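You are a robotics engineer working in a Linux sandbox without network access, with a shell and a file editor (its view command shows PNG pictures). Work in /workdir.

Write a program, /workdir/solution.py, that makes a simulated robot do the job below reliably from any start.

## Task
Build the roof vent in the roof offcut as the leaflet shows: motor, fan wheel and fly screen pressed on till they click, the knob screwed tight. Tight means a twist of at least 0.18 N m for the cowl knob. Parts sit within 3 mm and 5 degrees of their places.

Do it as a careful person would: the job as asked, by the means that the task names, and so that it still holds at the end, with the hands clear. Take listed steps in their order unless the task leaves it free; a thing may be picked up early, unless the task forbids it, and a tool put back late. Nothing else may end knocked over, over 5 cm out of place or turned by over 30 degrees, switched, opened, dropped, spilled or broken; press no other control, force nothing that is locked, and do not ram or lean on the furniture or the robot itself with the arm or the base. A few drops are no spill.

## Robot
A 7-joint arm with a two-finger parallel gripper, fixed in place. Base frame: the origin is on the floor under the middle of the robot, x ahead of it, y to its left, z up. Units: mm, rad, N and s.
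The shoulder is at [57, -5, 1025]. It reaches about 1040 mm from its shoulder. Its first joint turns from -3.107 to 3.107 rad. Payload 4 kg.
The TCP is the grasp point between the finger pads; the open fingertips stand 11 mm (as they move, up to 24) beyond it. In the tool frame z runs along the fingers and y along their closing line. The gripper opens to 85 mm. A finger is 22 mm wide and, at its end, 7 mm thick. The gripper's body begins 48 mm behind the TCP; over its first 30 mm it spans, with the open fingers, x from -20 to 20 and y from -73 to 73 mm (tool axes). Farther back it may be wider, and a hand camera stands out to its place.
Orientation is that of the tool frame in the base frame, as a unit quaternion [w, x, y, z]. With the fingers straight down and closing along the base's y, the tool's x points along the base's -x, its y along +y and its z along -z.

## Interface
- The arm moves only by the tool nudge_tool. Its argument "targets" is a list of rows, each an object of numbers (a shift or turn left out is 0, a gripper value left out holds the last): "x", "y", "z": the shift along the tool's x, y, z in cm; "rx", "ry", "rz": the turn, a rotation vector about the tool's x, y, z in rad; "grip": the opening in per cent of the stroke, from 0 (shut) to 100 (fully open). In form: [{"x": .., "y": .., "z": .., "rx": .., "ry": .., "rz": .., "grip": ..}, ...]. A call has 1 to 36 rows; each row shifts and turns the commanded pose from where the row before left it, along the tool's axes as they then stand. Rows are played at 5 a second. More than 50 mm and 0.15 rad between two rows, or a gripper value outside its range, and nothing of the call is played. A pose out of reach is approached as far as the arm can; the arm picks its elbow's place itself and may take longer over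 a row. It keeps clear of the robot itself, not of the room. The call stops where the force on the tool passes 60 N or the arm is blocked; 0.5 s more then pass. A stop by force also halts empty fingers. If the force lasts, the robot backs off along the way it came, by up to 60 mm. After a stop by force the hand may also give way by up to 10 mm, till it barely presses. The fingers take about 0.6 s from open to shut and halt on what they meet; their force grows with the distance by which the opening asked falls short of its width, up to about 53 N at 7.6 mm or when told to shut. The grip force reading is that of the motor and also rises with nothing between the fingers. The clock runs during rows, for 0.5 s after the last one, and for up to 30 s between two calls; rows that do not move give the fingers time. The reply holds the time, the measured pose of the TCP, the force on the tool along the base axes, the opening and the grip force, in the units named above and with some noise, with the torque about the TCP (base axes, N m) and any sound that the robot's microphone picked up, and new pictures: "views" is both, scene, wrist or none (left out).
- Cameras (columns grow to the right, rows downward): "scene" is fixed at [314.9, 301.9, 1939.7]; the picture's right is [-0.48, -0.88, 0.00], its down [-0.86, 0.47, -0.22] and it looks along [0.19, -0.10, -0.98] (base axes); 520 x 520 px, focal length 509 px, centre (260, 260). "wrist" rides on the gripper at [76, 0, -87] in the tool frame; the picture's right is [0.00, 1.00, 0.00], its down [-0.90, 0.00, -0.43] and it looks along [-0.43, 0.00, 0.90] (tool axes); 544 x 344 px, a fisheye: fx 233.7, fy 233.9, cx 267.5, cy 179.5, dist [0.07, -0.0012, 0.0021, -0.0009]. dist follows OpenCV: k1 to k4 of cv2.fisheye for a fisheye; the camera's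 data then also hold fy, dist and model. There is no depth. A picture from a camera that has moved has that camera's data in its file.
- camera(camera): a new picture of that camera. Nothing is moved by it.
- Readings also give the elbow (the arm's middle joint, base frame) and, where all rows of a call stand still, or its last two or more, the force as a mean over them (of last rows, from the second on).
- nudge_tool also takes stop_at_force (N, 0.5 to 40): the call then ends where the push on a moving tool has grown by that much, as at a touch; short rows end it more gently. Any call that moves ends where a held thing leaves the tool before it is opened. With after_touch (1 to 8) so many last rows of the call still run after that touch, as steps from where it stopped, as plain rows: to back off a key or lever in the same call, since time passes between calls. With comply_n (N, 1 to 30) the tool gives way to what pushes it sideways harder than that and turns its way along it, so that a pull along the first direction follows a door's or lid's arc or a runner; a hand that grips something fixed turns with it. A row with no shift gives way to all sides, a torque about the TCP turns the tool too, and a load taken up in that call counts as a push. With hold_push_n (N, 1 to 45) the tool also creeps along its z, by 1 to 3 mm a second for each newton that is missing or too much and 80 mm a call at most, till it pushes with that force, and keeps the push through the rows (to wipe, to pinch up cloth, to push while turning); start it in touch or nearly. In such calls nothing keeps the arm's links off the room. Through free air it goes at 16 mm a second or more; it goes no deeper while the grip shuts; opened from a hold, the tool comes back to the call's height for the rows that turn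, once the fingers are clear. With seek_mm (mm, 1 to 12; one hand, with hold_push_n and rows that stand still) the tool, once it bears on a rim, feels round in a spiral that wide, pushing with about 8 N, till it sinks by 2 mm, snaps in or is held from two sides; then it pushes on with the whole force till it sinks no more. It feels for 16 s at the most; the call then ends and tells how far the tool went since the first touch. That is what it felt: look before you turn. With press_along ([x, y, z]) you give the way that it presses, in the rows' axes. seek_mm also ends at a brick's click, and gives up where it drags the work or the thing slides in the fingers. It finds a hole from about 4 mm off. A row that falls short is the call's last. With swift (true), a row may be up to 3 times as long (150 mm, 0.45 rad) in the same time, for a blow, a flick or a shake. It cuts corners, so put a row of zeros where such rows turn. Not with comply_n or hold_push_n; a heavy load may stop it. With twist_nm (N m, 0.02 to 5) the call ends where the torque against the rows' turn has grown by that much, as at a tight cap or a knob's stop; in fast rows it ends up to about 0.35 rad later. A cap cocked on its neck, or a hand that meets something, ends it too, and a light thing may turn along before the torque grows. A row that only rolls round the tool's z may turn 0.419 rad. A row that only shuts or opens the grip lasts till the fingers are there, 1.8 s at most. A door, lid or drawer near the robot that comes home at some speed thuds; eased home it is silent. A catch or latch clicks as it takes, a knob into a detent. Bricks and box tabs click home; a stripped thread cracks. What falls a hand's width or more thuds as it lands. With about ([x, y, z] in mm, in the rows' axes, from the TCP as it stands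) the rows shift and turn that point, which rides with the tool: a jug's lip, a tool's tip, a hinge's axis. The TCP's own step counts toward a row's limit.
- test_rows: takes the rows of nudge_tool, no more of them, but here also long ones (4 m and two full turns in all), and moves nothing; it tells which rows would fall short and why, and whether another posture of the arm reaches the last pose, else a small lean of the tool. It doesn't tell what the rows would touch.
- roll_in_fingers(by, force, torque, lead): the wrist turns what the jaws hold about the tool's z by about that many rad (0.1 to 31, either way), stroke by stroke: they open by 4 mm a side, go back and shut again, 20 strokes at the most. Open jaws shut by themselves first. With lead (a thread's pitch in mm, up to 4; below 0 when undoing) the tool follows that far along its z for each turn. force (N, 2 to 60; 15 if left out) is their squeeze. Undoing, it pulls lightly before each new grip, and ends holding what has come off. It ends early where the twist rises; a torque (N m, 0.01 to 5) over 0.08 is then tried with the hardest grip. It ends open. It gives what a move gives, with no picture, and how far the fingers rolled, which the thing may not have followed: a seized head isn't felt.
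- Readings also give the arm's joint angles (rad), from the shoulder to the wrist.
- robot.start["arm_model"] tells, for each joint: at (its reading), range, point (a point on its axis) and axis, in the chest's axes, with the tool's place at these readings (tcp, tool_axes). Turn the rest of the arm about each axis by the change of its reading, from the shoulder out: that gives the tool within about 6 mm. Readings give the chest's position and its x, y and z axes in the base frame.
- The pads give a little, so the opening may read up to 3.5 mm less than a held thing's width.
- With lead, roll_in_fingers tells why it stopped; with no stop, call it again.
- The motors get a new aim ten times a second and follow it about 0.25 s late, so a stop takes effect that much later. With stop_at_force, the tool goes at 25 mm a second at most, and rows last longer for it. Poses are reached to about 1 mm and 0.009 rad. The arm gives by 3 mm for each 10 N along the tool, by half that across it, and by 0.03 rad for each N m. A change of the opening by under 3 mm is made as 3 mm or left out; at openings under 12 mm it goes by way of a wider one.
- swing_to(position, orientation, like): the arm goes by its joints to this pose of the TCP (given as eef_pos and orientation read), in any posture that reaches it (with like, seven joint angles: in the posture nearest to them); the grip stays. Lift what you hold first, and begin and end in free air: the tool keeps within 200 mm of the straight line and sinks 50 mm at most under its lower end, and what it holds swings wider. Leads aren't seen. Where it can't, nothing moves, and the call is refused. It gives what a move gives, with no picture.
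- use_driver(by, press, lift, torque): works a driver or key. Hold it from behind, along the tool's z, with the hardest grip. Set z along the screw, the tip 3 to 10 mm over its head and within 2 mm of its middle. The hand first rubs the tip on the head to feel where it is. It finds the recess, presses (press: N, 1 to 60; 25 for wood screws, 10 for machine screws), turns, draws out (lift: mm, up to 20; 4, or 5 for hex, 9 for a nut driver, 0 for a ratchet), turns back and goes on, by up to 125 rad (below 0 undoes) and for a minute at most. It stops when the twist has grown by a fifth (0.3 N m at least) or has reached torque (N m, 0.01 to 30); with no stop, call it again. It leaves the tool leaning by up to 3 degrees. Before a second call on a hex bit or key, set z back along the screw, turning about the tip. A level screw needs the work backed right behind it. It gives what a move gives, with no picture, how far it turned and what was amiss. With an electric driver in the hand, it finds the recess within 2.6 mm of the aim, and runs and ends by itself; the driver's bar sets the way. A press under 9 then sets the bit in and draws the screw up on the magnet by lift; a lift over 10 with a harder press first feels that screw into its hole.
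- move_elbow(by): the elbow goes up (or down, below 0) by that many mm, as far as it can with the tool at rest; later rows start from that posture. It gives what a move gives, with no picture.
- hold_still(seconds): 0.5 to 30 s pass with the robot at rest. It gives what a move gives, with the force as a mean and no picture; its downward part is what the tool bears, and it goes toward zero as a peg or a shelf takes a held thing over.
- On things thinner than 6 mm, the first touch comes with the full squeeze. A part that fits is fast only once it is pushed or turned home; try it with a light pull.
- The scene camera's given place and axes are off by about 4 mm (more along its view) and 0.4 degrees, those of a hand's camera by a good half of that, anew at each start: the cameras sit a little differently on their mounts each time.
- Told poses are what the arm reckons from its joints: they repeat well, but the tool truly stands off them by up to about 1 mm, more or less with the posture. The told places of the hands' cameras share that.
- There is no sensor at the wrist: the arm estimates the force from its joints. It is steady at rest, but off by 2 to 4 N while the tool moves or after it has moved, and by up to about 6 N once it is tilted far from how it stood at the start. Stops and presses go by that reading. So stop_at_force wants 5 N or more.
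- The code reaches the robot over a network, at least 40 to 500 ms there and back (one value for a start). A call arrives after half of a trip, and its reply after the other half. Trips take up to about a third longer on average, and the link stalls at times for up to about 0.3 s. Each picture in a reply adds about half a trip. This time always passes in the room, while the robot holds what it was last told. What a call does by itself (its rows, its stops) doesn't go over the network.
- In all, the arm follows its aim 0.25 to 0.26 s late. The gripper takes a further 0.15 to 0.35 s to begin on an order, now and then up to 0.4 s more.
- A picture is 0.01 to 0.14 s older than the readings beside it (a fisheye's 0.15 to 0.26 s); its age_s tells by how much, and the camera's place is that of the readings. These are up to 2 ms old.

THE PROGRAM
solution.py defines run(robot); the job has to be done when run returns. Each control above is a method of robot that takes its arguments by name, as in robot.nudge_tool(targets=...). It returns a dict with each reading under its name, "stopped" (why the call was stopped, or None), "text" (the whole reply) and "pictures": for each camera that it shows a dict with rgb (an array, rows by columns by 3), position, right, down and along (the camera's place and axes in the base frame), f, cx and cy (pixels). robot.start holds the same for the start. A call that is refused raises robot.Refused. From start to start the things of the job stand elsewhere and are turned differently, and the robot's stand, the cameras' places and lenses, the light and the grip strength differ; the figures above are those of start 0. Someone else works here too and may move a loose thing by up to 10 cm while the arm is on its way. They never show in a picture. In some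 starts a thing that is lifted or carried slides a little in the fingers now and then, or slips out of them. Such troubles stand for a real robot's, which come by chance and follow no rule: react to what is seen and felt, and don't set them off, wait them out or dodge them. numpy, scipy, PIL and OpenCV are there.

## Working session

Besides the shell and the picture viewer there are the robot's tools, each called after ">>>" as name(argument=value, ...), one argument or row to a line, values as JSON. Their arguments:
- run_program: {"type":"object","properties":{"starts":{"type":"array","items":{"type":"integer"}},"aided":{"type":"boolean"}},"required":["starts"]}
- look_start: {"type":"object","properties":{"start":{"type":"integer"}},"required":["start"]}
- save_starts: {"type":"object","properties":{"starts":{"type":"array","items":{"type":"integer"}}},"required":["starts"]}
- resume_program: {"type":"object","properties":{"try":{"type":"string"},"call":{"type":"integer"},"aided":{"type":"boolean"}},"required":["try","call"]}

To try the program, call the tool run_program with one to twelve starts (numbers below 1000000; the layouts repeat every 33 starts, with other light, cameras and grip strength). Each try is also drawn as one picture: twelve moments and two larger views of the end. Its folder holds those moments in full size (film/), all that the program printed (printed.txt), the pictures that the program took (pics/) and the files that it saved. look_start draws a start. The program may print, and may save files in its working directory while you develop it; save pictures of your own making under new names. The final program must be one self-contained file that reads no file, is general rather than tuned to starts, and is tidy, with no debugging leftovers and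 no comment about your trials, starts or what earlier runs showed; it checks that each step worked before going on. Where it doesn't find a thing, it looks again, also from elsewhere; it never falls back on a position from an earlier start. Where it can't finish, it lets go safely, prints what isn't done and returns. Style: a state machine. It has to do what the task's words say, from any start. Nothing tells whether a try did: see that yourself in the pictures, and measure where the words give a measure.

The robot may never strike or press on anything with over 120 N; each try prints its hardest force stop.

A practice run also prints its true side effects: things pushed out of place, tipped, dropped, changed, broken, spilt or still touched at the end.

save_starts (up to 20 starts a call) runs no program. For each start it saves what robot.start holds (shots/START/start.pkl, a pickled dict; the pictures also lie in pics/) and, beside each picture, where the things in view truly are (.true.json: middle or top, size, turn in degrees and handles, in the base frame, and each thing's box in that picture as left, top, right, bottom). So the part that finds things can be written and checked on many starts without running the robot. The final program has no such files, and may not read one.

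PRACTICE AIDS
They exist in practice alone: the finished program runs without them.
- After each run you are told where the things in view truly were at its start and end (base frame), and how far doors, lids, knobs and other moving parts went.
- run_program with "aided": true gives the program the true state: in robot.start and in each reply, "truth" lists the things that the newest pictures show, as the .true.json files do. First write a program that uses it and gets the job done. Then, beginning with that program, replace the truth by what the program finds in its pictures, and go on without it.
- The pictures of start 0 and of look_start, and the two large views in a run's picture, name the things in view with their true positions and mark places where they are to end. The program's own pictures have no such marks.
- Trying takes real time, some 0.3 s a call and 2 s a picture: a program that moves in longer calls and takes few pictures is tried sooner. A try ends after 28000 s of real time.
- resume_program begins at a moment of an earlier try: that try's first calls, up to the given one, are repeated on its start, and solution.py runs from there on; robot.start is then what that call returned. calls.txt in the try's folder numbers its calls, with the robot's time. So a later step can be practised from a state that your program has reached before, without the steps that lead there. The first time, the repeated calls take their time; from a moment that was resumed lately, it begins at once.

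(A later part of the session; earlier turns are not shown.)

```bash
cd /workdir; grep -v '^      \[' runs/013_start0/printed.txt | cut -c1-190 | head -230
```

```text
== survey  t0 call 0
    thing roof offcut c[662.2 204.  865.6] yaw -0.1 tilt 0.0
    thing leaflet c[798.8 133.3 978.6] yaw -0.1 tilt 0.0
    thing vent cowl c[697.  -45.5 866.1] yaw 0.0 tilt 0.0 | true [700.0, -50.0, 870.0] yaw -90.0 tilt 0 err [-3.   4.5 -3.9]
    thing fan wheel c[489.6  52.1 856.6] yaw 0.9 tilt 0.0 | true [492.0, 48.0, 861.0] yaw -179.0 tilt 0 err [-2.4  4.1 -4.4]
    thing square seal c[536.6 538.  849.4] yaw 40.7 tilt 0.0 | true [538.0, 534.0, 854.0] yaw -139.0 tilt 0 err [-1.4  4.  -4.6]
    thing vent body c[728.  450.4 871.5] yaw 85.8 tilt 0.0 | true [730.0, 446.0, 876.0] yaw -4.0 tilt 0 err [-2.   4.4 -4.5]
    thing fly screen c[461.9 -95.1 881.6] yaw 0.0 tilt 0.0 | true [464.0, -100.0, 886.0] yaw 158.0 tilt 0 err [-2.1  4.9 -4.4]
    thing cowl knob c[ 664.8 -162.9  854.1] yaw 0.0 tilt 0.0 | true [670.0, -170.0, 859.0] yaw 87.0 tilt 0 err [-5.2  7.1 -4.9]
    thing fan motor c[494.6 357.6 859.6] yaw -103.3 tilt 90.0 | true [500.0, 353.0, 864.0] yaw -106.0 tilt 90 err [-5.4  4.6 -4.4]
    cpu 9.9
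== calibrate  t10 call 5
    fit roof offcut sup 0.99/109 c[662.4 198.8 869.8] yaw 0.1 tilt 0.0 | true [665.0, 200.0, 870.0] yaw -90.0 tilt 0 err [-2.6 -1.2 -0.2]
    fit roof offcut sup 1.00/424 c[663.8 200.5 870.1] yaw 0.1 tilt 0.0 | true [665.0, 200.0, 870.0] yaw -90.0 tilt 0 err [-1.2  0.5  0.1]
    fit roof offcut sup 0.99/427 c[663.8 200.5 869.7] yaw 0.1 tilt 0.0 | true [665.0, 200.0, 870.0] yaw -90.0 tilt 0 err [-1.2  0.5 -0.3]
    mount [-0.79  0.77  0.71] [-2.38 -2.6  -1.88] level 849.6621675794349
    cpu 1.2
== next_part  t50 call 18
    cpu 0.0
== approach square seal t50 call 18
    fit square seal sup 0.62/88 c[536.2 534.7 849.4] yaw 130.8 tilt 0.0 | true [538.0, 534.0, 854.0] yaw -139.0 tilt 0 err [-1.8  0.7 -4.6]
    plan pick [575. 486. 872.] lean 0.15 span 679 q[ 0.8  1.   0.   0.8  0.   1.2 -0. ]
    plan put [661. 138. 916.] lean 0.15 span 605 q[ 0.2  0.7  0.   1.2  0.   1.  -0.3]
    cpu 0.7
== grasp square seal t55 call 21
    fit square seal sup 0.72/78 c[537.2 533.6 849.4] yaw 130.9 tilt 0.0 | true [538.0, 534.0, 854.0] yaw -139.0 tilt 0 err [-0.8 -0.4 -4.6]
    fit square seal sup 0.80/74 c[537.  533.5 849.4] yaw 130.9 tilt 0.0 | true [538.0, 534.0, 854.0] yaw -139.0 tilt 0 err [-1.  -0.5 -4.6]
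    fit square seal sup 1.00/63 c[535.9 533.7 865.8] yaw 131.0 tilt 0.8 | true [537.0, 534.0, 867.0] yaw -139.0 tilt 0 err [-1.1 -0.3 -1.2]
    cpu 0.5
== carry square seal t69 call 33
    cpu 0.0
== align square seal t74 call 34
    fit square seal sup 0.94/62 c[663.2 200.2 904.8] yaw 90.0 tilt 0.4 | true [665.0, 200.0, 905.0] yaw 180.0 tilt 1 err [-1.8  0.2 -0.2]
    fit roof offcut sup 0.66/47 c[664.  200.7 869.7] yaw 0.1 tilt 0.0 | true [665.0, 200.0, 870.0] yaw -90.0 tilt 0 err [-1.   0.7 -0.3]
    fit square seal sup 0.81/63 c[664.3 200.8 897.7] yaw 90.2 tilt 0.4 | true [665.0, 201.0, 898.0] yaw 180.0 tilt 0 err [-0.7 -0.2 -0.3]
    fit roof offcut sup 1.00/47 c[663.7 200.5 869.7] yaw 0.1 tilt 0.0 | true [665.0, 200.0, 870.0] yaw -90.0 tilt 0 err [-1.3  0.5 -0.3]
    fit square seal sup 0.78/63 c[662.7 200.2 900.2] yaw 90.1 tilt 0.5 | true [664.0, 200.0, 900.0] yaw 180.0 tilt 0 err [-1.3  0.2  0.2]
    fit square seal sup 0.78/63 c[662.7 200.2 900.2] yaw 90.1 tilt 0.5 | true [664.0, 200.0, 900.0] yaw 180.0 tilt 0 err [-1.3  0.2  0.2]
    fit roof offcut sup 1.00/47 c[663.8 200.8 869.7] yaw 0.0 tilt 0.0 | true [665.0, 200.0, 870.0] yaw -90.0 tilt 0 err [-1.2  0.8 -0.3]
    fit square seal sup 0.82/62 c[663.2 200.6 897.8] yaw 90.0 tilt 0.4 | true [665.0, 200.0, 898.0] yaw 180.0 tilt 0 err [-1.8  0.6 -0.2]
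    fit roof offcut sup 0.98/47 c[663.7 200.7 869.7] yaw 0.0 tilt 0.0 | true [665.0, 200.0, 870.0] yaw -90.0 tilt 0 err [-1.3  0.7 -0.3]
    fit square seal sup 0.77/62 c[663.1 200.5 898.2] yaw 90.0 tilt 0.6 | true [665.0, 200.0, 898.0] yaw 180.0 tilt 0 err [-1.9  0.5  0.2]
    fit square seal sup 0.55/64 c[664.1 200.1 888. ] yaw 90.0 tilt 0.4 | true [665.0, 200.0, 898.0] yaw 180.0 tilt 0 err [ -0.9   0.1 -10. ]
    fit roof offcut sup 0.85/47 c[663.5 201.2 869.7] yaw 0.1 tilt 0.0 | true [665.0, 200.0, 870.0] yaw -90.0 tilt 0 err [-1.5  1.2 -0.3]
    cpu 1.8
== set_down square seal t109 call 68
    cpu 0.0
== inspect square seal t134 call 74
    fit square seal sup 0.78/90 c[665.4 197.4 893.4] yaw 89.8 tilt 0.0 | true [667.0, 197.0, 894.0] yaw 180.0 tilt 0 err [-1.6  0.4 -0.6]
    fit square seal sup 0.78/90 c[665.5 197.4 893.5] yaw 89.9 tilt 0.2 | true [667.0, 197.0, 894.0] yaw 180.0 tilt 0 err [-1.5  0.4 -0.5]
    fit roof offcut sup 0.98/47 c[663.8 200.5 869.7] yaw 0.1 tilt 0.0 | true [665.0, 200.0, 870.0] yaw -90.0 tilt 0 err [-1.2  0.5 -0.3]
square seal: it is not in its place
    cpu 0.4
== approach square seal t137 call 77
    fit square seal sup 0.80/91 c[665.7 197.3 893.5] yaw 89.8 tilt 0.2 | true [667.0, 197.0, 894.0] yaw 180.0 tilt 0 err [-1.3  0.3 -0.5]
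    plan pick [666. 135. 915.] lean 0.00 span 653 q[ 0.2  0.9  0.   1.   0.   1.3 -0.2]
    plan put [664. 138. 915.] lean 0.00 span 651 q[ 0.2  0.8  0.   1.  -0.   1.3 -0.2]
    cpu 0.8
== grasp square seal t141 call 80
    fit square seal sup 0.96/82 c[665.5 197.7 893.5] yaw 89.8 tilt 0.2 | true [667.0, 197.0, 894.0] yaw 180.0 tilt 0 err [-1.5  0.7 -0.5]
    fit square seal sup 0.99/77 c[665.6 197.6 893.5] yaw 89.7 tilt 0.2 | true [667.0, 197.0, 894.0] yaw 180.0 tilt 0 err [-1.4  0.6 -0.5]
    fit square seal sup 1.00/63 c[665.3 197.  913.7] yaw 89.8 tilt 0.3 | true [667.0, 196.0, 914.0] yaw 180.0 tilt 0 err [-1.7  1.  -0.3]
    cpu 0.6
== carry square seal t154 call 92
    cpu 0.0
== align square seal t156 call 93
    fit square seal sup 0.97/64 c[663.5 200.2 903.4] yaw 90.3 tilt 0.4 | true [665.0, 200.0, 904.0] yaw -180.0 tilt 0 err [-1.5  0.2 -0.6]
    fit roof offcut sup 0.79/47 c[663.8 200.6 869.7] yaw 0.1 tilt 0.0 | true [665.0, 200.0, 870.0] yaw -90.0 tilt 0 err [-1.2  0.6 -0.3]
    fit square seal sup 0.75/63 c[663.5 200.7 898.4] yaw 89.6 tilt 0.5 | true [665.0, 200.0, 899.0] yaw 180.0 tilt 1 err [-1.5  0.7 -0.6]
    fit square seal sup 0.67/67 c[663.7 200.6 896.3] yaw 89.9 tilt 3.2 | true [665.0, 200.0, 899.0] yaw 180.0 tilt 1 err [-1.3  0.6 -2.7]
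    fit roof offcut sup 1.00/46 c[663.7 200.9 869.7] yaw 0.0 tilt 0.0 | true [665.0, 200.0, 870.0] yaw -90.0 tilt 0 err [-1.3  0.9 -0.3]
    fit square seal sup 0.76/63 c[663.7 200.2 899.1] yaw 90.2 tilt 0.4 | true [665.0, 200.0, 899.0] yaw 180.0 tilt 0 err [-1.3  0.2  0.1]
    fit square seal sup 0.75/63 c[663.7 200.2 898.8] yaw 90.2 tilt 0.2 | true [665.0, 200.0, 899.0] yaw 180.0 tilt 0 err [-1.3  0.2 -0.2]
    fit roof offcut sup 0.96/46 c[663.8 200.8 869.7] yaw 0.0 tilt 0.0 | true [665.0, 200.0, 870.0] yaw -90.0 tilt 0 err [-1.2  0.8 -0.3]
    fit square seal sup 0.78/63 c[664.3 200.4 898.6] yaw 89.7 tilt 0.3 | true [665.0, 200.0, 898.0] yaw 179.0 tilt 1 err [-0.7  0.4  0.6]
    fit square seal sup 0.79/63 c[664.3 200.5 898.2] yaw 89.7 tilt 0.3 | true [665.0, 200.0, 898.0] yaw 179.0 tilt 1 err [-0.7  0.5  0.2]
    fit roof offcut sup 1.00/46 c[663.7 200.8 869.7] yaw 0.0 tilt 0.0 | true [665.0, 200.0, 870.0] yaw -90.0 tilt 0 err [-1.3  0.8 -0.3]
    fit square seal sup 0.86/63 c[663.5 201.2 897.7] yaw 90.2 tilt 0.5 | true [665.0, 201.0, 897.0] yaw 180.0 tilt 0 err [-1.5  0.2  0.7]
    fit roof offcut sup 1.00/46 c[663.7 200.8 869.7] yaw 0.1 tilt 0.0 | true [665.0, 200.0, 870.0] yaw -90.0 tilt 0 err [-1.3  0.8 -0.3]
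    cpu 2.4
== set_down square seal t192 call 127
    cpu 0.0
== inspect square seal t196 call 130
    fit square seal sup 0.93/91 c[663.8 200.9 893.4] yaw 90.1 tilt 0.0 | true [665.0, 201.0, 894.0] yaw 180.0 tilt 0 err [-1.2 -0.1 -0.6]
    fit square seal sup 0.95/91 c[663.8 200.9 893.4] yaw 90.1 tilt 0.2 | true [665.0, 201.0, 894.0] yaw 180.0 tilt 0 err [-1.2 -0.1 -0.6]
    fit roof offcut sup 1.00/38 c[663.8 200.4 869.7] yaw 0.0 tilt 0.0 | true [665.0, 200.0, 870.0] yaw -90.0 tilt 0 err [-1.2  0.4 -0.3]
    cpu 0.3
== next_part square seal t199 call 133
    cpu 0.0
== approach vent body t199 call 133
    fit vent body sup 0.75/153 c[729.1 446.9 871.5] yaw 86.4 tilt 0.0 | true [730.0, 446.0, 876.0] yaw -4.0 tilt 0 err [-0.9  0.9 -4.5]
    plan pick [692. 482. 898.] lean 0.50 span 663 q[ 0.6  1.   0.   0.9 -0.1  0.8  0.1]
    plan put [625. 233. 934.] lean 0.50 span 510 q[ 0.3  0.5  0.   1.6 -0.5  0.6  0.8]
    cpu 1.7
== grasp vent body t205 call 136
    fit vent body sup 0.56/130 c[730.  446.4 871.5] yaw 85.7 tilt 0.0 | true [730.0, 446.0, 876.0] yaw -4.0 tilt 0 err [ 0.   0.4 -4.5]
    fit vent body sup 0.44/122 c[730.3 446.2 871.5] yaw 85.0 tilt 0.0 | true [730.0, 446.0, 876.0] yaw -4.0 tilt 0 err [ 0.3  0.2 -4.5]
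vent body: it has been moved
    cpu 0.6
== approach vent body t214 call 142
    fit vent body sup 0.65/159 c[728.5 447.  871.5] yaw 87.6 tilt 0.0 | true [730.0, 446.0, 876.0] yaw -4.0 tilt 0 err [-1.5  1.  -4.5]
    plan pick [691. 482. 898.] lean 0.50 span 662 q[ 0.6  1.   0.   0.9 -0.1  0.8  0.2]
    plan put [625. 233. 934.] lean 0.50 span 510 q[ 0.3  0.5  0.   1.6 -0.5  0.6  0.8]
    cpu 1.8
== grasp vent body t217 call 145
    fit vent body sup 0.57/133 c[730.4 446.  871.5] yaw 85.9 tilt 0.0 | true [730.0, 446.0, 876.0] yaw -4.0 tilt 0 err [ 0.4 -0.  -4.5]
    fit vent body sup 0.44/126 c[730.6 446.2 871.5] yaw 85.1 tilt 0.0 | true [730.0, 446.0, 876.0] yaw -4.0 tilt 0 err [ 0.6  0.2 -4.5]
vent body: it has been moved
    cpu 0.6
== approach vent body t227 call 151
    fit vent body sup 0.70/162 c[728.8 447.1 871.5] yaw 86.6 tilt 0.0 | true [730.0, 446.0, 876.0] yaw -4.0 tilt 0 err [-1.2  1.1 -4.5]
    plan pick [692. 482. 898.] lean 0.50 span 663 q[ 0.6  1.   0.   0.9 -0.1  0.8  0.1]
    plan put [625. 233. 934.] lean 0.50 span 510 q[ 0.3  0.5  0.   1.6 -0.5  0.6  0.8]
    cpu 1.6
== grasp vent body t230 call 154
    fit vent body sup 0.55/132 c[730.2 446.2 871.5] yaw 85.4 tilt 0.0 | true [730.0, 446.0, 876.0] yaw -4.0 tilt 0 err [ 0.2  0.2 -4.5]
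    fit vent body sup 0.43/127 c[730.7 446.2 871.5] yaw 85.0 tilt 0.0 | true [730.0, 446.0, 876.0] yaw -4.0 tilt 0 err [ 0.7  0.2 -4.5]
vent body: it has been moved
    cpu 0.5
== approach vent body t239 call 160
    fit vent body sup 0.72/163 c[729.  447.3 871.5] yaw 86.5 tilt 0.0 | true [730.0, 446.0, 876.0] yaw -4.0 tilt 0 err [-1.   1.3 -4.5]
    plan pick [692. 483. 898.] lean 0.50 span 663 q[ 0.6  1.   0.   0.9 -0.1  0.8  0.1]
    plan put [625. 233. 934.] lean 0.50 span 510 q[ 0.3  0.5  0.   1.6 -0.5  0.6  0.8]
    cpu 1.4
== grasp vent body t242 call 163
    fit vent body sup 0.57/132 c[730.1 446.  871.5] yaw 86.1 tilt 0.0 | true [730.0, 446.0, 876.0] yaw -4.0 tilt 0 err [ 0.1 -0.  -4.5]
    fit vent body sup 0.47/121 c[730.3 446.2 871.5] yaw 85.2 tilt 0.0 | true [730.0, 446.0, 876.0] yaw -4.0 tilt 0 err [ 0.3  0.2 -4.5]
    fit vent body sup 0.97/125 c[729.3 446.3 896.4] yaw 86.1 tilt 1.2 | true [730.0, 446.0, 897.0] yaw -4.0 tilt 1 err [-0.7  0.3 -0.6]
    cpu 0.8
== carry vent body t255 call 173
    cpu 0.0
== align vent body t259 call 174
    fit vent body sup 0.93/122 c[664.3 201.6 930.5] yaw 91.2 tilt 4.5 | true [665.0, 201.0, 931.0] yaw 1.0 tilt 4 err [-0.7  0.6 -0.5]
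    fit roof offcut sup 1.00/19 c[663.9 200.9 869.7] yaw 0.1 tilt 0.0 | true [665.0, 200.0, 870.0] yaw -90.0 tilt 0 err [-1.1  0.9 -0.3]
    fit vent body sup 0.97/121 c[663.4 200.7 928.7] yaw 90.2 tilt 0.2 | true [665.0, 200.0, 929.0] yaw 0.0 tilt 0 err [-1.6  0.7 -0.3]
    fit roof offcut sup 1.00/32 c[663.8 200.6 869.7] yaw 0.1 tilt 0.0 | true [665.0, 200.0, 870.0] yaw -90.0 tilt 0 err [-1.2  0.6 -0.3]
    cpu 0.5
== set_down vent body t265 call 181
    cpu 0.0
== inspect vent body t272 call 184
    fit vent body sup 0.97/175 c[663.4 201.1 907.5] yaw 90.2 tilt 0.0 | true [665.0, 201.0, 908.0] yaw 0.0 tilt 0 err [-1.6  0.1 -0.5]
    fit vent body sup 0.97/175 c[663.4 201.1 907.7] yaw 90.1 tilt 0.1 | true [665.0, 201.0, 908.0] yaw 0.0 tilt 0 err [-1.6  0.1 -0.3]
    fit roof offcut sup 1.00/46 c[663.9 200.5 869.7] yaw 0.1 tilt 0.0 | true [665.0, 200.0, 870.0] yaw -90.0 tilt 0 err [-1.1  0.5 -0.3]
    cpu 0.5
== next_part vent body t276 call 187
    cpu 0.0
== approach fan motor t276 call 187
    fit fan motor sup 0.98/57 c[496.5 351.7 859.6] yaw -108.1 tilt 90.0 | true [500.0, 353.0, 864.0] yaw -106.0 tilt 90 err [-3.5 -1.3 -4.4]
    plan pick [495. 348. 874.] lean 0.60 span 435 q[ 0.4  0.6  0.   1.9 -1.1  0.5 -1.4]
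    plan put [488. 348. 874.] lean 0.97 span 300 q[ 0.6  0.6  0.   2.3  0.2 -0.8 -0. ]
    cpu 1.5
== grasp fan motor t281 call 190
    fit fan motor sup 0.60/86 c[500.8 358.9 859.6] yaw -109.3 tilt 90.0 | true [500.0, 353.0, 864.0] yaw -106.0 tilt 90 err [ 0.8  5.9 -4.4]
fan motor: it has been moved
    cpu 0.2
== approach fan motor t290 call 193
    fit fan motor sup 0.98/57 c[496.5 351.6 859.6] yaw -107.5 tilt 90.0 | true [500.0, 353.0, 864.0] yaw -106.0 tilt 90 err [-3.5 -1.4 -4.4]
    plan pick [494. 345. 872.] lean 0.78 span 400 q[ 0.4  0.6  0.   2.  -1.6  0.6  2.4]
    plan put [493. 369. 877.] lean 0.79 span 674 q[1.  1.1 0.  0.8 0.6 1.7 0.9]
    cpu 1.4
== grasp fan motor t297 call 196
    fit fan motor sup 0.66/85 c[498.8 353.5 859.6] yaw -106.2 tilt 90.0 | true [500.0, 353.0, 864.0] yaw -106.0 tilt 90 err [-1.2  0.5 -4.4]
    fit fan motor sup 0.58/85 c[498.5 353.7 859.6] yaw -103.8 tilt 90.0 | true [500.0, 353.0, 864.0] yaw -106.0 tilt 90 err [-1.5  0.7 -4.4]
    fit fan motor sup 0.81/72 c[498.  353.1 880.3] yaw -104.2 tilt 91.5 | true [499.0, 353.0, 882.0] yaw 166.0 tilt 90 err [-1.   0.1 -1.7]
    cpu 0.5
== carry fan motor t315 call 206
    cpu 0.0
== set_down fan motor t320 call 207
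    cpu 0.0
== approach fan motor t326 call 210
    fit fan motor sup 0.86/86 c[497.5 358.8 870.7] yaw -67.5 tilt 0.0 | true [499.0, 358.0, 871.0] yaw 122.0 tilt 0 err [-1.5  0.8 -0.3]
    plan pick [497. 359. 889.] lean 0.00 span 592 q[ 0.7  0.7  0.   1.3 -0.   1.1 -0. ]
    plan put [663. 201. 927.] lean 0.00 span 670 q[ 0.3  0.9  0.   0.9 -0.   1.4 -0.1]
    cpu 0.3
== grasp fan motor t330 call 213
    fit fan motor sup 0.85/85 c[497.4 358.6 870.7] yaw -67.5 tilt 0.0 | true [499.0, 358.0, 871.0] yaw 122.0 tilt 0 err [-1.6  0.6 -0.3]
    fit fan motor sup 0.70/86 c[497.1 358.4 870.7] yaw -67.5 tilt 0.0 | true [499.0, 358.0, 871.0] yaw 122.0 tilt 0 err [-1.9  0.4 -0.3]
    fit fan motor sup 0.92/75 c[498.4 359.5 891.6] yaw -67.6 tilt 2.5 | true [499.0, 359.0, 891.0] yaw 122.0 tilt 1 err [-0.6  0.5  0.6]
    cpu 0.4
== carry fan motor t341 call 222
    cpu 0.0
== align fan motor t345 call 223
    fit fan motor sup 0.84/76 c[664.2 202.1 965.3] yaw -89.6 tilt 0.7 | true [664.0, 201.0, 965.0] yaw 100.0 tilt 2 err [0.2 1.1 0.3]
    fit roof offcut sup 1.00/43 c[663.8 200.6 869.7] yaw 0.1 tilt 0.0 | true [665.0, 200.0, 870.0] yaw -90.0 tilt 0 err [-1.2  0.6 -0.3]
    fit fan motor sup 0.74/74 c[664.2 201.4 927.3] yaw -89.6 tilt 1.0 | true [664.0, 201.0, 926.0] yaw 100.0 tilt 3 err [0.2 0.4 1.3]
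    fit fan motor sup 0.73/75 c[664.2 201.4 927.3] yaw -89.6 tilt 0.8 | true [664.0, 201.0, 926.0] yaw 100.0 tilt 3 err [0.2 0.4 1.3]
    fit roof offcut sup 1.00/36 c[663.7 200.4 869.7] yaw 0.1 tilt 0.0 | true [665.0, 200.0, 870.0] yaw -90.0 tilt 0 err [-1.3  0.4 -0.3]
    fit fan motor sup 0.72/74 c[663.6 200.6 927.2] yaw -89.6 tilt 0.1 | true [664.0, 200.0, 925.0] yaw 100.0 tilt 3 err [-0.4  0.6  2.2]
    fit fan motor sup 0.77/74 c[660.5 199.7 923.5] yaw -89.6 tilt 4.8 | true [664.0, 200.0, 925.0] yaw 100.0 tilt 3 err [-3.5 -0.3 -1.5]
    fit roof offcut sup 1.00/36 c[663.7 200.6 869.7] yaw 0.1 tilt 0.0 | true [665.0, 200.0, 870.0] yaw -90.0 tilt 0 err [-1.3  0.6 -0.3]
    cpu 1.2
== set_down fan motor t363 call 240
    cpu 0.0
== press fan motor t368 call 243
    cpu 0.1
== inspect fan motor t385 call 258
    fit fan motor sup 0.78/85 c[664.1 201.4 907.7] yaw -89.6 tilt 0.0 | true [665.0, 201.0, 908.0] yaw 98.0 tilt 0 err [-0.9  0.4 -0.3]
    fit fan motor sup 0.77/86 c[664.4 201.5 908.5] yaw -89.6 tilt 1.0 | true [665.0, 201.0, 908.0] yaw 98.0 tilt 0 err [-0.6  0.5  0.5]
    fit roof offcut sup 1.00/46 c[663.9 200.6 869.7] yaw 0.1 tilt 0.0 | true [665.0, 200.0, 870.0] yaw -90.0 tilt 0 err [-1.1  0.6 -0.3]
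    cpu 0.3
== next_part fan motor t388 call 261
    cpu 0.0
== approach fan wheel t388 call 261
    fit fan wheel sup 0.75/95 c[489.1  48.  856.6] yaw 0.8 tilt 0.0 | true [492.0, 48.0, 861.0] yaw -179.0 tilt 0 err [-2.9 -0.  -4.4]
    plan pick [489.  48. 881.] lean 0.00 span 463 q[ 0.1  0.5  0.   1.8 -0.   0.9 -0.1]
    plan put [663. 201. 956.] lean 0.00 span 680 q[ 0.3  0.9  0.   0.8 -0.   1.5  0.1]
    cpu 0.4
== grasp fan wheel t393 call 264
    fit fan wheel sup 0.74/78 c[488.3  48.1 856.6] yaw 0.6 tilt 0.0 | true [492.0, 48.0, 861.0] yaw -179.0 tilt 0 err [-3.7  0.1 -4.4]
    fit fan wheel sup 0.65/72 c[487.8  48.1 856.6] yaw 0.6 tilt 0.0 | true [492.0, 48.0, 861.0] yaw -179.0 tilt 0 err [-4.2  0.1 -4.4]
    fit fan wheel sup 0.92/66 c[490.3  48.4 879.8] yaw -0.4 tilt 0.7 | true [492.0, 48.0, 879.0] yaw 180.0 tilt 1 err [-1.7  0.4  0.8]
    cpu 0.4
== carry fan wheel t407 call 276
    cpu 0.0
== align fan wheel t411 call 277
    fit fan wheel sup 0.88/66 c[663.8 201.8 954.5] yaw 22.5 tilt 0.4 | true [664.0, 201.0, 954.0] yaw -157.0 tilt 1 err [-0.2  0.8  0.5]
    fit roof offcut sup 1.00/39 c[663.9 200.5 869.7] yaw 0.1 tilt 0.0 | true [665.0, 200.0, 870.0] yaw -90.0 tilt 0 err [-1.1  0.5 -0.3]
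    fit fan wheel sup 0.88/67 c[663.3 201.5 945. ] yaw 22.9 tilt 0.5 | true [664.0, 201.0, 944.0] yaw -157.0 tilt 1 err [-0.7  0.5  1. ]
    fit roof offcut sup 1.00/37 c[663.8 200.7 869.7] yaw 0.2 tilt 0.0 | true [665.0, 200.0, 870.0] yaw -90.0 tilt 0 err [-1.2  0.7 -0.3]
    cpu 0.4
== set_down fan wheel t415 call 282
    cpu 0.0
== press fan wheel t420 call 285
    cpu 0.0
== inspect fan wheel t435 call 298
    fit fan wheel sup 0.96/96 c[663.8 201.6 930.2] yaw 23.0 tilt 0.0 | true [665.0, 201.0, 930.0] yaw -157.0 tilt 0 err [-1.2  0.6  0.2]
    fit fan wheel sup 0.97/96 c[664.3 201.7 931.2] yaw 23.0 tilt 0.6 | true [665.0, 201.0, 930.0] yaw -157.0 tilt 0 err [-0.7  0.7  1.2]
    fit roof offcut sup 1.00/47 c[663.9 200.7 869.7] yaw 0.1 tilt 0.0 | true [665.0, 200.0, 870.0] yaw -90.0 tilt 0 err [-1.1  0.7 -0.3]
    cpu 0.5
== next_part fan wheel t438 call 301
```

View /workdir/runs/013_start0/film.png

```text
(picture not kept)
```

View /workdir/start0/pics/000_scene.png

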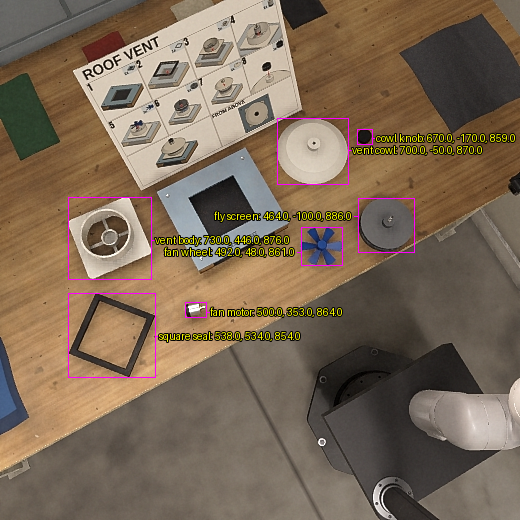

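```bash
cd /workdir; tail -42 runs/013_start0/printed.txt | cut -c1-260; sed -n '/== align square seal t74/,/== inspect square seal t134/p' runs/013_start0/printed.txt | grep '^      \[' | cut -c1-200 | head -50
```

```text
      [300] t438 nudge 5  p[664.2, 201.8, 1000.2] F[-1.2, -1.2, -1.6] gap 60.1 q[0.4, 0.9, 0.4, 0.6, -0.3, 1.7, 0.1]  ['mean force: [-1.11, -0.98, -1.45]']
      [301] picture v063 wrist
    fit fan wheel sup 0.96/96 c[663.8 201.6 930.2] yaw 23.0 tilt 0.0 | true [665.0, 201.0, 930.0] yaw -157.0 tilt 0 err [-1.2  0.6  0.2]
    fit fan wheel sup 0.97/96 c[664.3 201.7 931.2] yaw 23.0 tilt 0.6 | true [665.0, 201.0, 930.0] yaw -157.0 tilt 0 err [-0.7  0.7  1.2]
    fit roof offcut sup 1.00/47 c[663.9 200.7 869.7] yaw 0.1 tilt 0.0 | true [665.0, 200.0, 870.0] yaw -90.0 tilt 0 err [-1.1  0.7 -0.3]
    cpu 0.5
== next_part fan wheel t438 call 301
    cpu 0.0
== approach fly screen t438 call 301
      [302] t440 nudge 1 g46  p[664.1, 201.8, 1000.1] F[-1.2, -1.3, -1.5] gap 46.0 q[0.4, 0.9, 0.4, 0.6, -0.3, 1.7, 0.1]  ['mean force: [-1.16, -1.28, -1.48]']
      [303] t444 nudge 18  p[461.7, -95.0, 995.8] F[-0.4, 0.1, -1.4] gap 46.0 q[0.3, 0.3, 0.7, 1.7, -0.2, 1.2, 0.2]  ['mean force: [-0.61, -0.31, -1.56]']
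      [304] picture v064 wrist
    fit fly screen sup 0.55/82 c[463.3 -99.3 881.6] yaw 0.0 tilt 0.0 | true [464.0, -100.0, 886.0] yaw 158.0 tilt 0 err [-0.7  0.7 -4.4]
    plan pick [463. -99. 900.] lean 0.00 span 455 q[-0.2  0.4  0.   1.8 -0.   0.9 -0. ]
    plan put [663. 201. 981.] lean 0.00 span 690 q[ 0.3  0.9  0.   0.7 -0.   1.6 -0.2]
    cpu 0.2
== grasp fly screen t444 call 304
      [305] t447 nudge 6  p[462.9, -99.6, 951.0] F[0.1, -0.4, -1.0] gap 46.0 q[0.3, 0.4, 0.7, 1.8, -0.3, 1.1, 0.3]  
      [306] picture v065 wrist
    fit fly screen sup 0.51/72 c[ 462.9 -100.   881.6] yaw 0.0 tilt 0.0 | true [464.0, -100.0, 886.0] yaw 158.0 tilt 0 err [-1.1 -0.  -4.4]
      [307] t448 nudge 2  p[463.0, -100.7, 945.1] F[-0.3, -0.8, 0.4] gap 46.0 q[0.2, 0.4, 0.7, 1.8, -0.3, 1.1, 0.3]  
      [308] t451 nudge 9 {'stop_at_force': 9} p[463.6, -99.1, 901.8] F[-0.6, -1.5, -1.0] gap 46.0 q[0.2, 0.5, 0.6, 1.8, -0.3, 0.9, 0.3]  
      [309] picture v066 wrist
    fit fly screen sup 0.46/56 c[ 462.7 -100.3  881.6] yaw 0.0 tilt 0.0 | true [464.0, -100.0, 886.0] yaw 158.0 tilt 0 err [-1.3 -0.3 -4.4]
      [310] t452 nudge 2  p[462.6, -101.1, 900.9] F[-1.3, -1.7, -0.7] gap 46.0 q[0.2, 0.5, 0.6, 1.9, -0.3, 0.9, 0.3]  
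      [311] t453 nudge 2  p[462.2, -100.1, 900.2] F[-0.8, -1.6, -0.8] gap 46.0 q[0.2, 0.5, 0.6, 1.9, -0.3, 0.9, 0.3]  
      [312] t454 nudge 2  p[463.3, -100.2, 900.2] F[-0.3, -0.8, -1.3] gap 46.0 q[0.2, 0.5, 0.6, 1.8, -0.3, 0.9, 0.3]  
      [313] t455 nudge 2  p[462.2, -99.6, 900.4] F[-0.4, -0.2, -1.1] gap 46.0 q[0.2, 0.5, 0.6, 1.9, -0.3, 0.9, 0.3]  
      [314] t457 nudge 1 g0  p[463.1, -100.0, 902.6] F[-0.5, 0.7, 4.8] gap 23.7 q[0.2, 0.5, 0.6, 1.9, -0.3, 0.9, 0.3]  ['mean force: [-0.34, 0.26, 2.75]']
      [315] t458 nudge 4  p[462.9, -100.5, 920.0] F[-0.6, -0.4, -2.4] gap 23.7 q[0.2, 0.4, 0.7, 1.8, -0.3, 1.0, 0.3]  
      [316] picture v067 wrist
    fit fly screen sup 0.85/55 c[ 463.8 -100.8  902.5] yaw 0.1 tilt 1.2 | true [465.0, -102.0, 903.0] yaw 159.0 tilt 0 err [-1.2  1.2 -0.5]
    cpu 0.4
== carry fly screen t458 call 316
      [317] t461 nudge 18  p[519.1, -14.7, 923.8] F[-1.8, -0.6, -2.0] gap 5.7 q[0.4, 0.5, 0.6, 1.7, -0.3, 1.1, 0.2] stopped in row 6: the held thing left the tool; the commanded pose is now the measured one ['stopped in row 6: the held thing left the tool; the
fly screen: stopped in row 6: the held thing left the tool; the commanded pose is now the measured one
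== recover fly screen t461 call 317
    cpu 0.0
== give_up fly screen t461 call 317
Not done (stopped in row 6: the held thing left the tool; the commanded pose is now the measured one): fly screen, vent cowl, cowl knob
    cpu 0.0
END t 460.7 calls 317 pictures 67
      [35] picture v011 wrist
      [36] t76 nudge 3  p[661.5, 138.7, 919.8] F[-1.1, -0.4, -0.2] gap 12.7 q[-0.1, 0.8, -0.6, 1.2, 0.5, 1.1, -0.6]  
      [37] t77 nudge 2  p[661.4, 138.0, 920.0] F[-1.3, -0.2, -1.0] gap 12.7 q[-0.0, 0.8, -0.6, 1.2, 0.5, 1.1, -0.6]  
      [38] t78 nudge 2  p[661.4, 138.1, 919.9] F[-1.3, -0.2, -1.0] gap 12.7 q[-0.0, 0.8, -0.6, 1.2, 0.5, 1.1, -0.6]  
      [39] t79 nudge 2  p[660.8, 138.7, 919.3] F[-0.3, -0.1, -0.1] gap 12.7 q[-0.1, 0.8, -0.6, 1.2, 0.5, 1.1, -0.6]  
      [40] t80 nudge 2  p[660.8, 138.7, 919.2] F[-0.2, -0.2, -0.1] gap 12.7 q[-0.1, 0.8, -0.6, 1.2, 0.5, 1.1, -0.6]  
      [41] picture v012 wrist
      [42] t82 nudge 3  p[660.3, 138.0, 920.5] F[-0.5, -0.3, -0.3] gap 12.7 q[-0.0, 0.8, -0.6, 1.2, 0.5, 1.1, -0.6]  ['mean force: [-0.56, -0.4, -0.26]']
      [43] t83 nudge 2  p[660.3, 138.0, 920.4] F[-0.7, -0.3, -0.3] gap 12.7 q[-0.0, 0.8, -0.6, 1.2, 0.5, 1.1, -0.6]  
      [44] t84 nudge 2  p[659.9, 138.9, 920.0] F[0.0, -0.7, -0.3] gap 12.7 q[-0.1, 0.8, -0.6, 1.2, 0.5, 1.1, -0.6]  
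      [45] t85 nudge 2  p[659.8, 138.9, 919.9] F[-0.2, -0.1, -0.8] gap 12.7 q[-0.0, 0.8, -0.6, 1.2, 0.5, 1.1, -0.6]  
      [46] t86 nudge 2  p[659.2, 138.0, 921.4] F[0.8, 0.4, -1.1] gap 12.7 q[-0.1, 0.8, -0.6, 1.2, 0.5, 1.1, -0.6]  
      [47] picture v013 wrist
      [48] t88 nudge 3  p[661.1, 138.2, 918.9] F[-2.0, 0.3, -0.8] gap 12.7 q[-0.1, 0.8, -0.6, 1.2, 0.5, 1.1, -0.6]  
      [49] t89 nudge 2  p[660.3, 138.6, 919.8] F[-1.7, 0.0, -0.6] gap 12.7 q[-0.1, 0.8, -0.6, 1.2, 0.5, 1.1, -0.6]  
      [50] t90 nudge 2  p[660.7, 138.2, 918.6] F[-1.9, -0.6, -0.4] gap 12.7 q[-0.1, 0.8, -0.6, 1.2, 0.5, 1.1, -0.6]  
      [51] t91 nudge 2  p[660.2, 138.5, 919.7] F[-1.6, -0.2, -1.4] gap 12.7 q[-0.1, 0.8, -0.6, 1.2, 0.5, 1.1, -0.6]  
      [52] t92 nudge 2  p[660.0, 138.4, 918.4] F[-2.1, -0.2, -0.7] gap 12.7 q[-0.1, 0.8, -0.6, 1.2, 0.5, 1.1, -0.6]  
      [53] picture v014 wrist
      [54] t94 nudge 3  p[660.9, 138.5, 918.6] F[-1.1, -1.1, -1.3] gap 12.7 q[-0.1, 0.8, -0.6, 1.2, 0.5, 1.1, -0.6]  ['mean force: [-1.39, -0.84, -1.2]']
      [55] t95 nudge 2  p[660.8, 138.5, 919.7] F[-0.8, -0.8, -1.8] gap 12.7 q[-0.1, 0.8, -0.6, 1.2, 0.5, 1.1, -0.6]  
      [56] t96 nudge 2  p[659.8, 138.4, 917.9] F[-0.3, -1.0, -0.5] gap 12.7 q[-0.1, 0.8, -0.6, 1.2, 0.5, 1.1, -0.6]  
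      [57] t97 nudge 2  p[661.3, 138.5, 918.9] F[-1.2, -0.7, -1.2] gap 12.7 q[-0.1, 0.8, -0.6, 1.2, 0.5, 1.1, -0.6]  
      [58] t98 nudge 2  p[660.5, 138.0, 918.3] F[-1.9, -1.3, -0.5] gap 12.7 q[-0.1, 0.8, -0.6, 1.2, 0.5, 1.1, -0.6]  
      [59] picture v015 wrist
      [60] t100 nudge 3  p[660.6, 139.1, 918.5] F[-1.8, -0.5, -0.8] gap 12.7 q[-0.1, 0.8, -0.6, 1.2, 0.5, 1.1, -0.6]  
      [61] t102 nudge 2  p[661.4, 138.4, 918.2] F[-1.2, -0.4, -0.7] gap 12.7 q[-0.1, 0.8, -0.6, 1.2, 0.5, 1.1, -0.6]  
      [62] t103 nudge 2  p[660.6, 138.9, 918.4] F[-1.4, -0.5, -0.7] gap 12.7 q[-0.1, 0.8, -0.6, 1.2, 0.5, 1.1, -0.6]  
      [63] t104 nudge 2  p[660.3, 138.4, 918.4] F[-2.5, 0.8, 1.6] gap 13.3 q[-0.1, 0.8, -0.6, 1.2, 0.5, 1.1, -0.6]  
      [64] t105 nudge 2  p[661.5, 137.6, 918.2] F[-2.5, 0.0, 1.3] gap 13.3 q[-0.1, 0.8, -0.6, 1.2, 0.5, 1.1, -0.6]  
      [65] t106 nudge 2  p[660.2, 139.0, 918.2] F[-1.3, -1.4, 3.8] gap 13.3 q[-0.1, 0.8, -0.6, 1.2, 0.5, 1.1, -0.6]  
      [66] t107 nudge 2  p[660.3, 139.4, 918.2] F[-2.7, 0.6, 2.9] gap 13.3 q[-0.1, 0.8, -0.6, 1.2, 0.5, 1.1, -0.6]  
      [67] t108 nudge 2  p[660.4, 139.3, 918.2] F[-2.1, 1.6, 2.3] gap 13.3 q[-0.1, 0.8, -0.6, 1.2, 0.5, 1.1, -0.6]  
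      [68] t109 nudge 2  p[661.5, 137.9, 918.1] F[-2.3, 1.5, 1.3] gap 13.3 q[-0.1, 0.8, -0.6, 1.2, 0.5, 1.1, -0.6]  
      [69] t111 nudge 6 {'stop_at_force': 6} p[661.5, 137.2, 917.9] F[-1.5, 0.9, -0.8] gap 13.3 q[-0.1, 0.8, -0.6, 1.2, 0.5, 1.1, -0.6] stopped in row 4: the force on the tool changed by as much as wa
      [70] t112 nudge 6 {'stop_at_force': 9} p[661.6, 137.6, 917.9] F[-1.9, -0.1, 0.2] gap 13.3 q[-0.1, 0.8, -0.6, 1.2, 0.5, 1.1, -0.6] stopped in row 5: the force on the tool changed by as much as wa
      [71] t130 nudge 5 {'hold_push_n': 10, 'seek_mm': 4} p[661.2, 138.1, 915.9] F[-4.8, 1.1, 8.1] gap 12.7 q[-0.0, 0.8, -0.6, 1.2, 0.5, 1.1, -0.5]  ['mean force: [-1.43, -0.62, 7.22]', 'the tool went
      [72] t131 nudge 5 {'hold_push_n': 2} p[661.6, 135.0, 915.8] F[-3.2, -0.3, 2.2] gap 12.7 q[-0.0, 0.8, -0.6, 1.2, 0.5, 1.1, -0.6]  ['mean force: [-2.88, 0.28, 3.0]']
      [73] t132 nudge 1 g25  p[661.6, 135.0, 914.7] F[-1.4, 0.2, -0.5] gap 24.7 q[-0.0, 0.8, -0.6, 1.2, 0.5, 1.1, -0.6]  ['mean force: [-1.83, -0.12, 0.58]']
      [74] t134 nudge 2  p[661.5, 135.7, 928.9] F[-1.2, -0.5, -0.8] gap 24.7 q[-0.0, 0.8, -0.6, 1.2, 0.5, 1.1, -0.5]  
```

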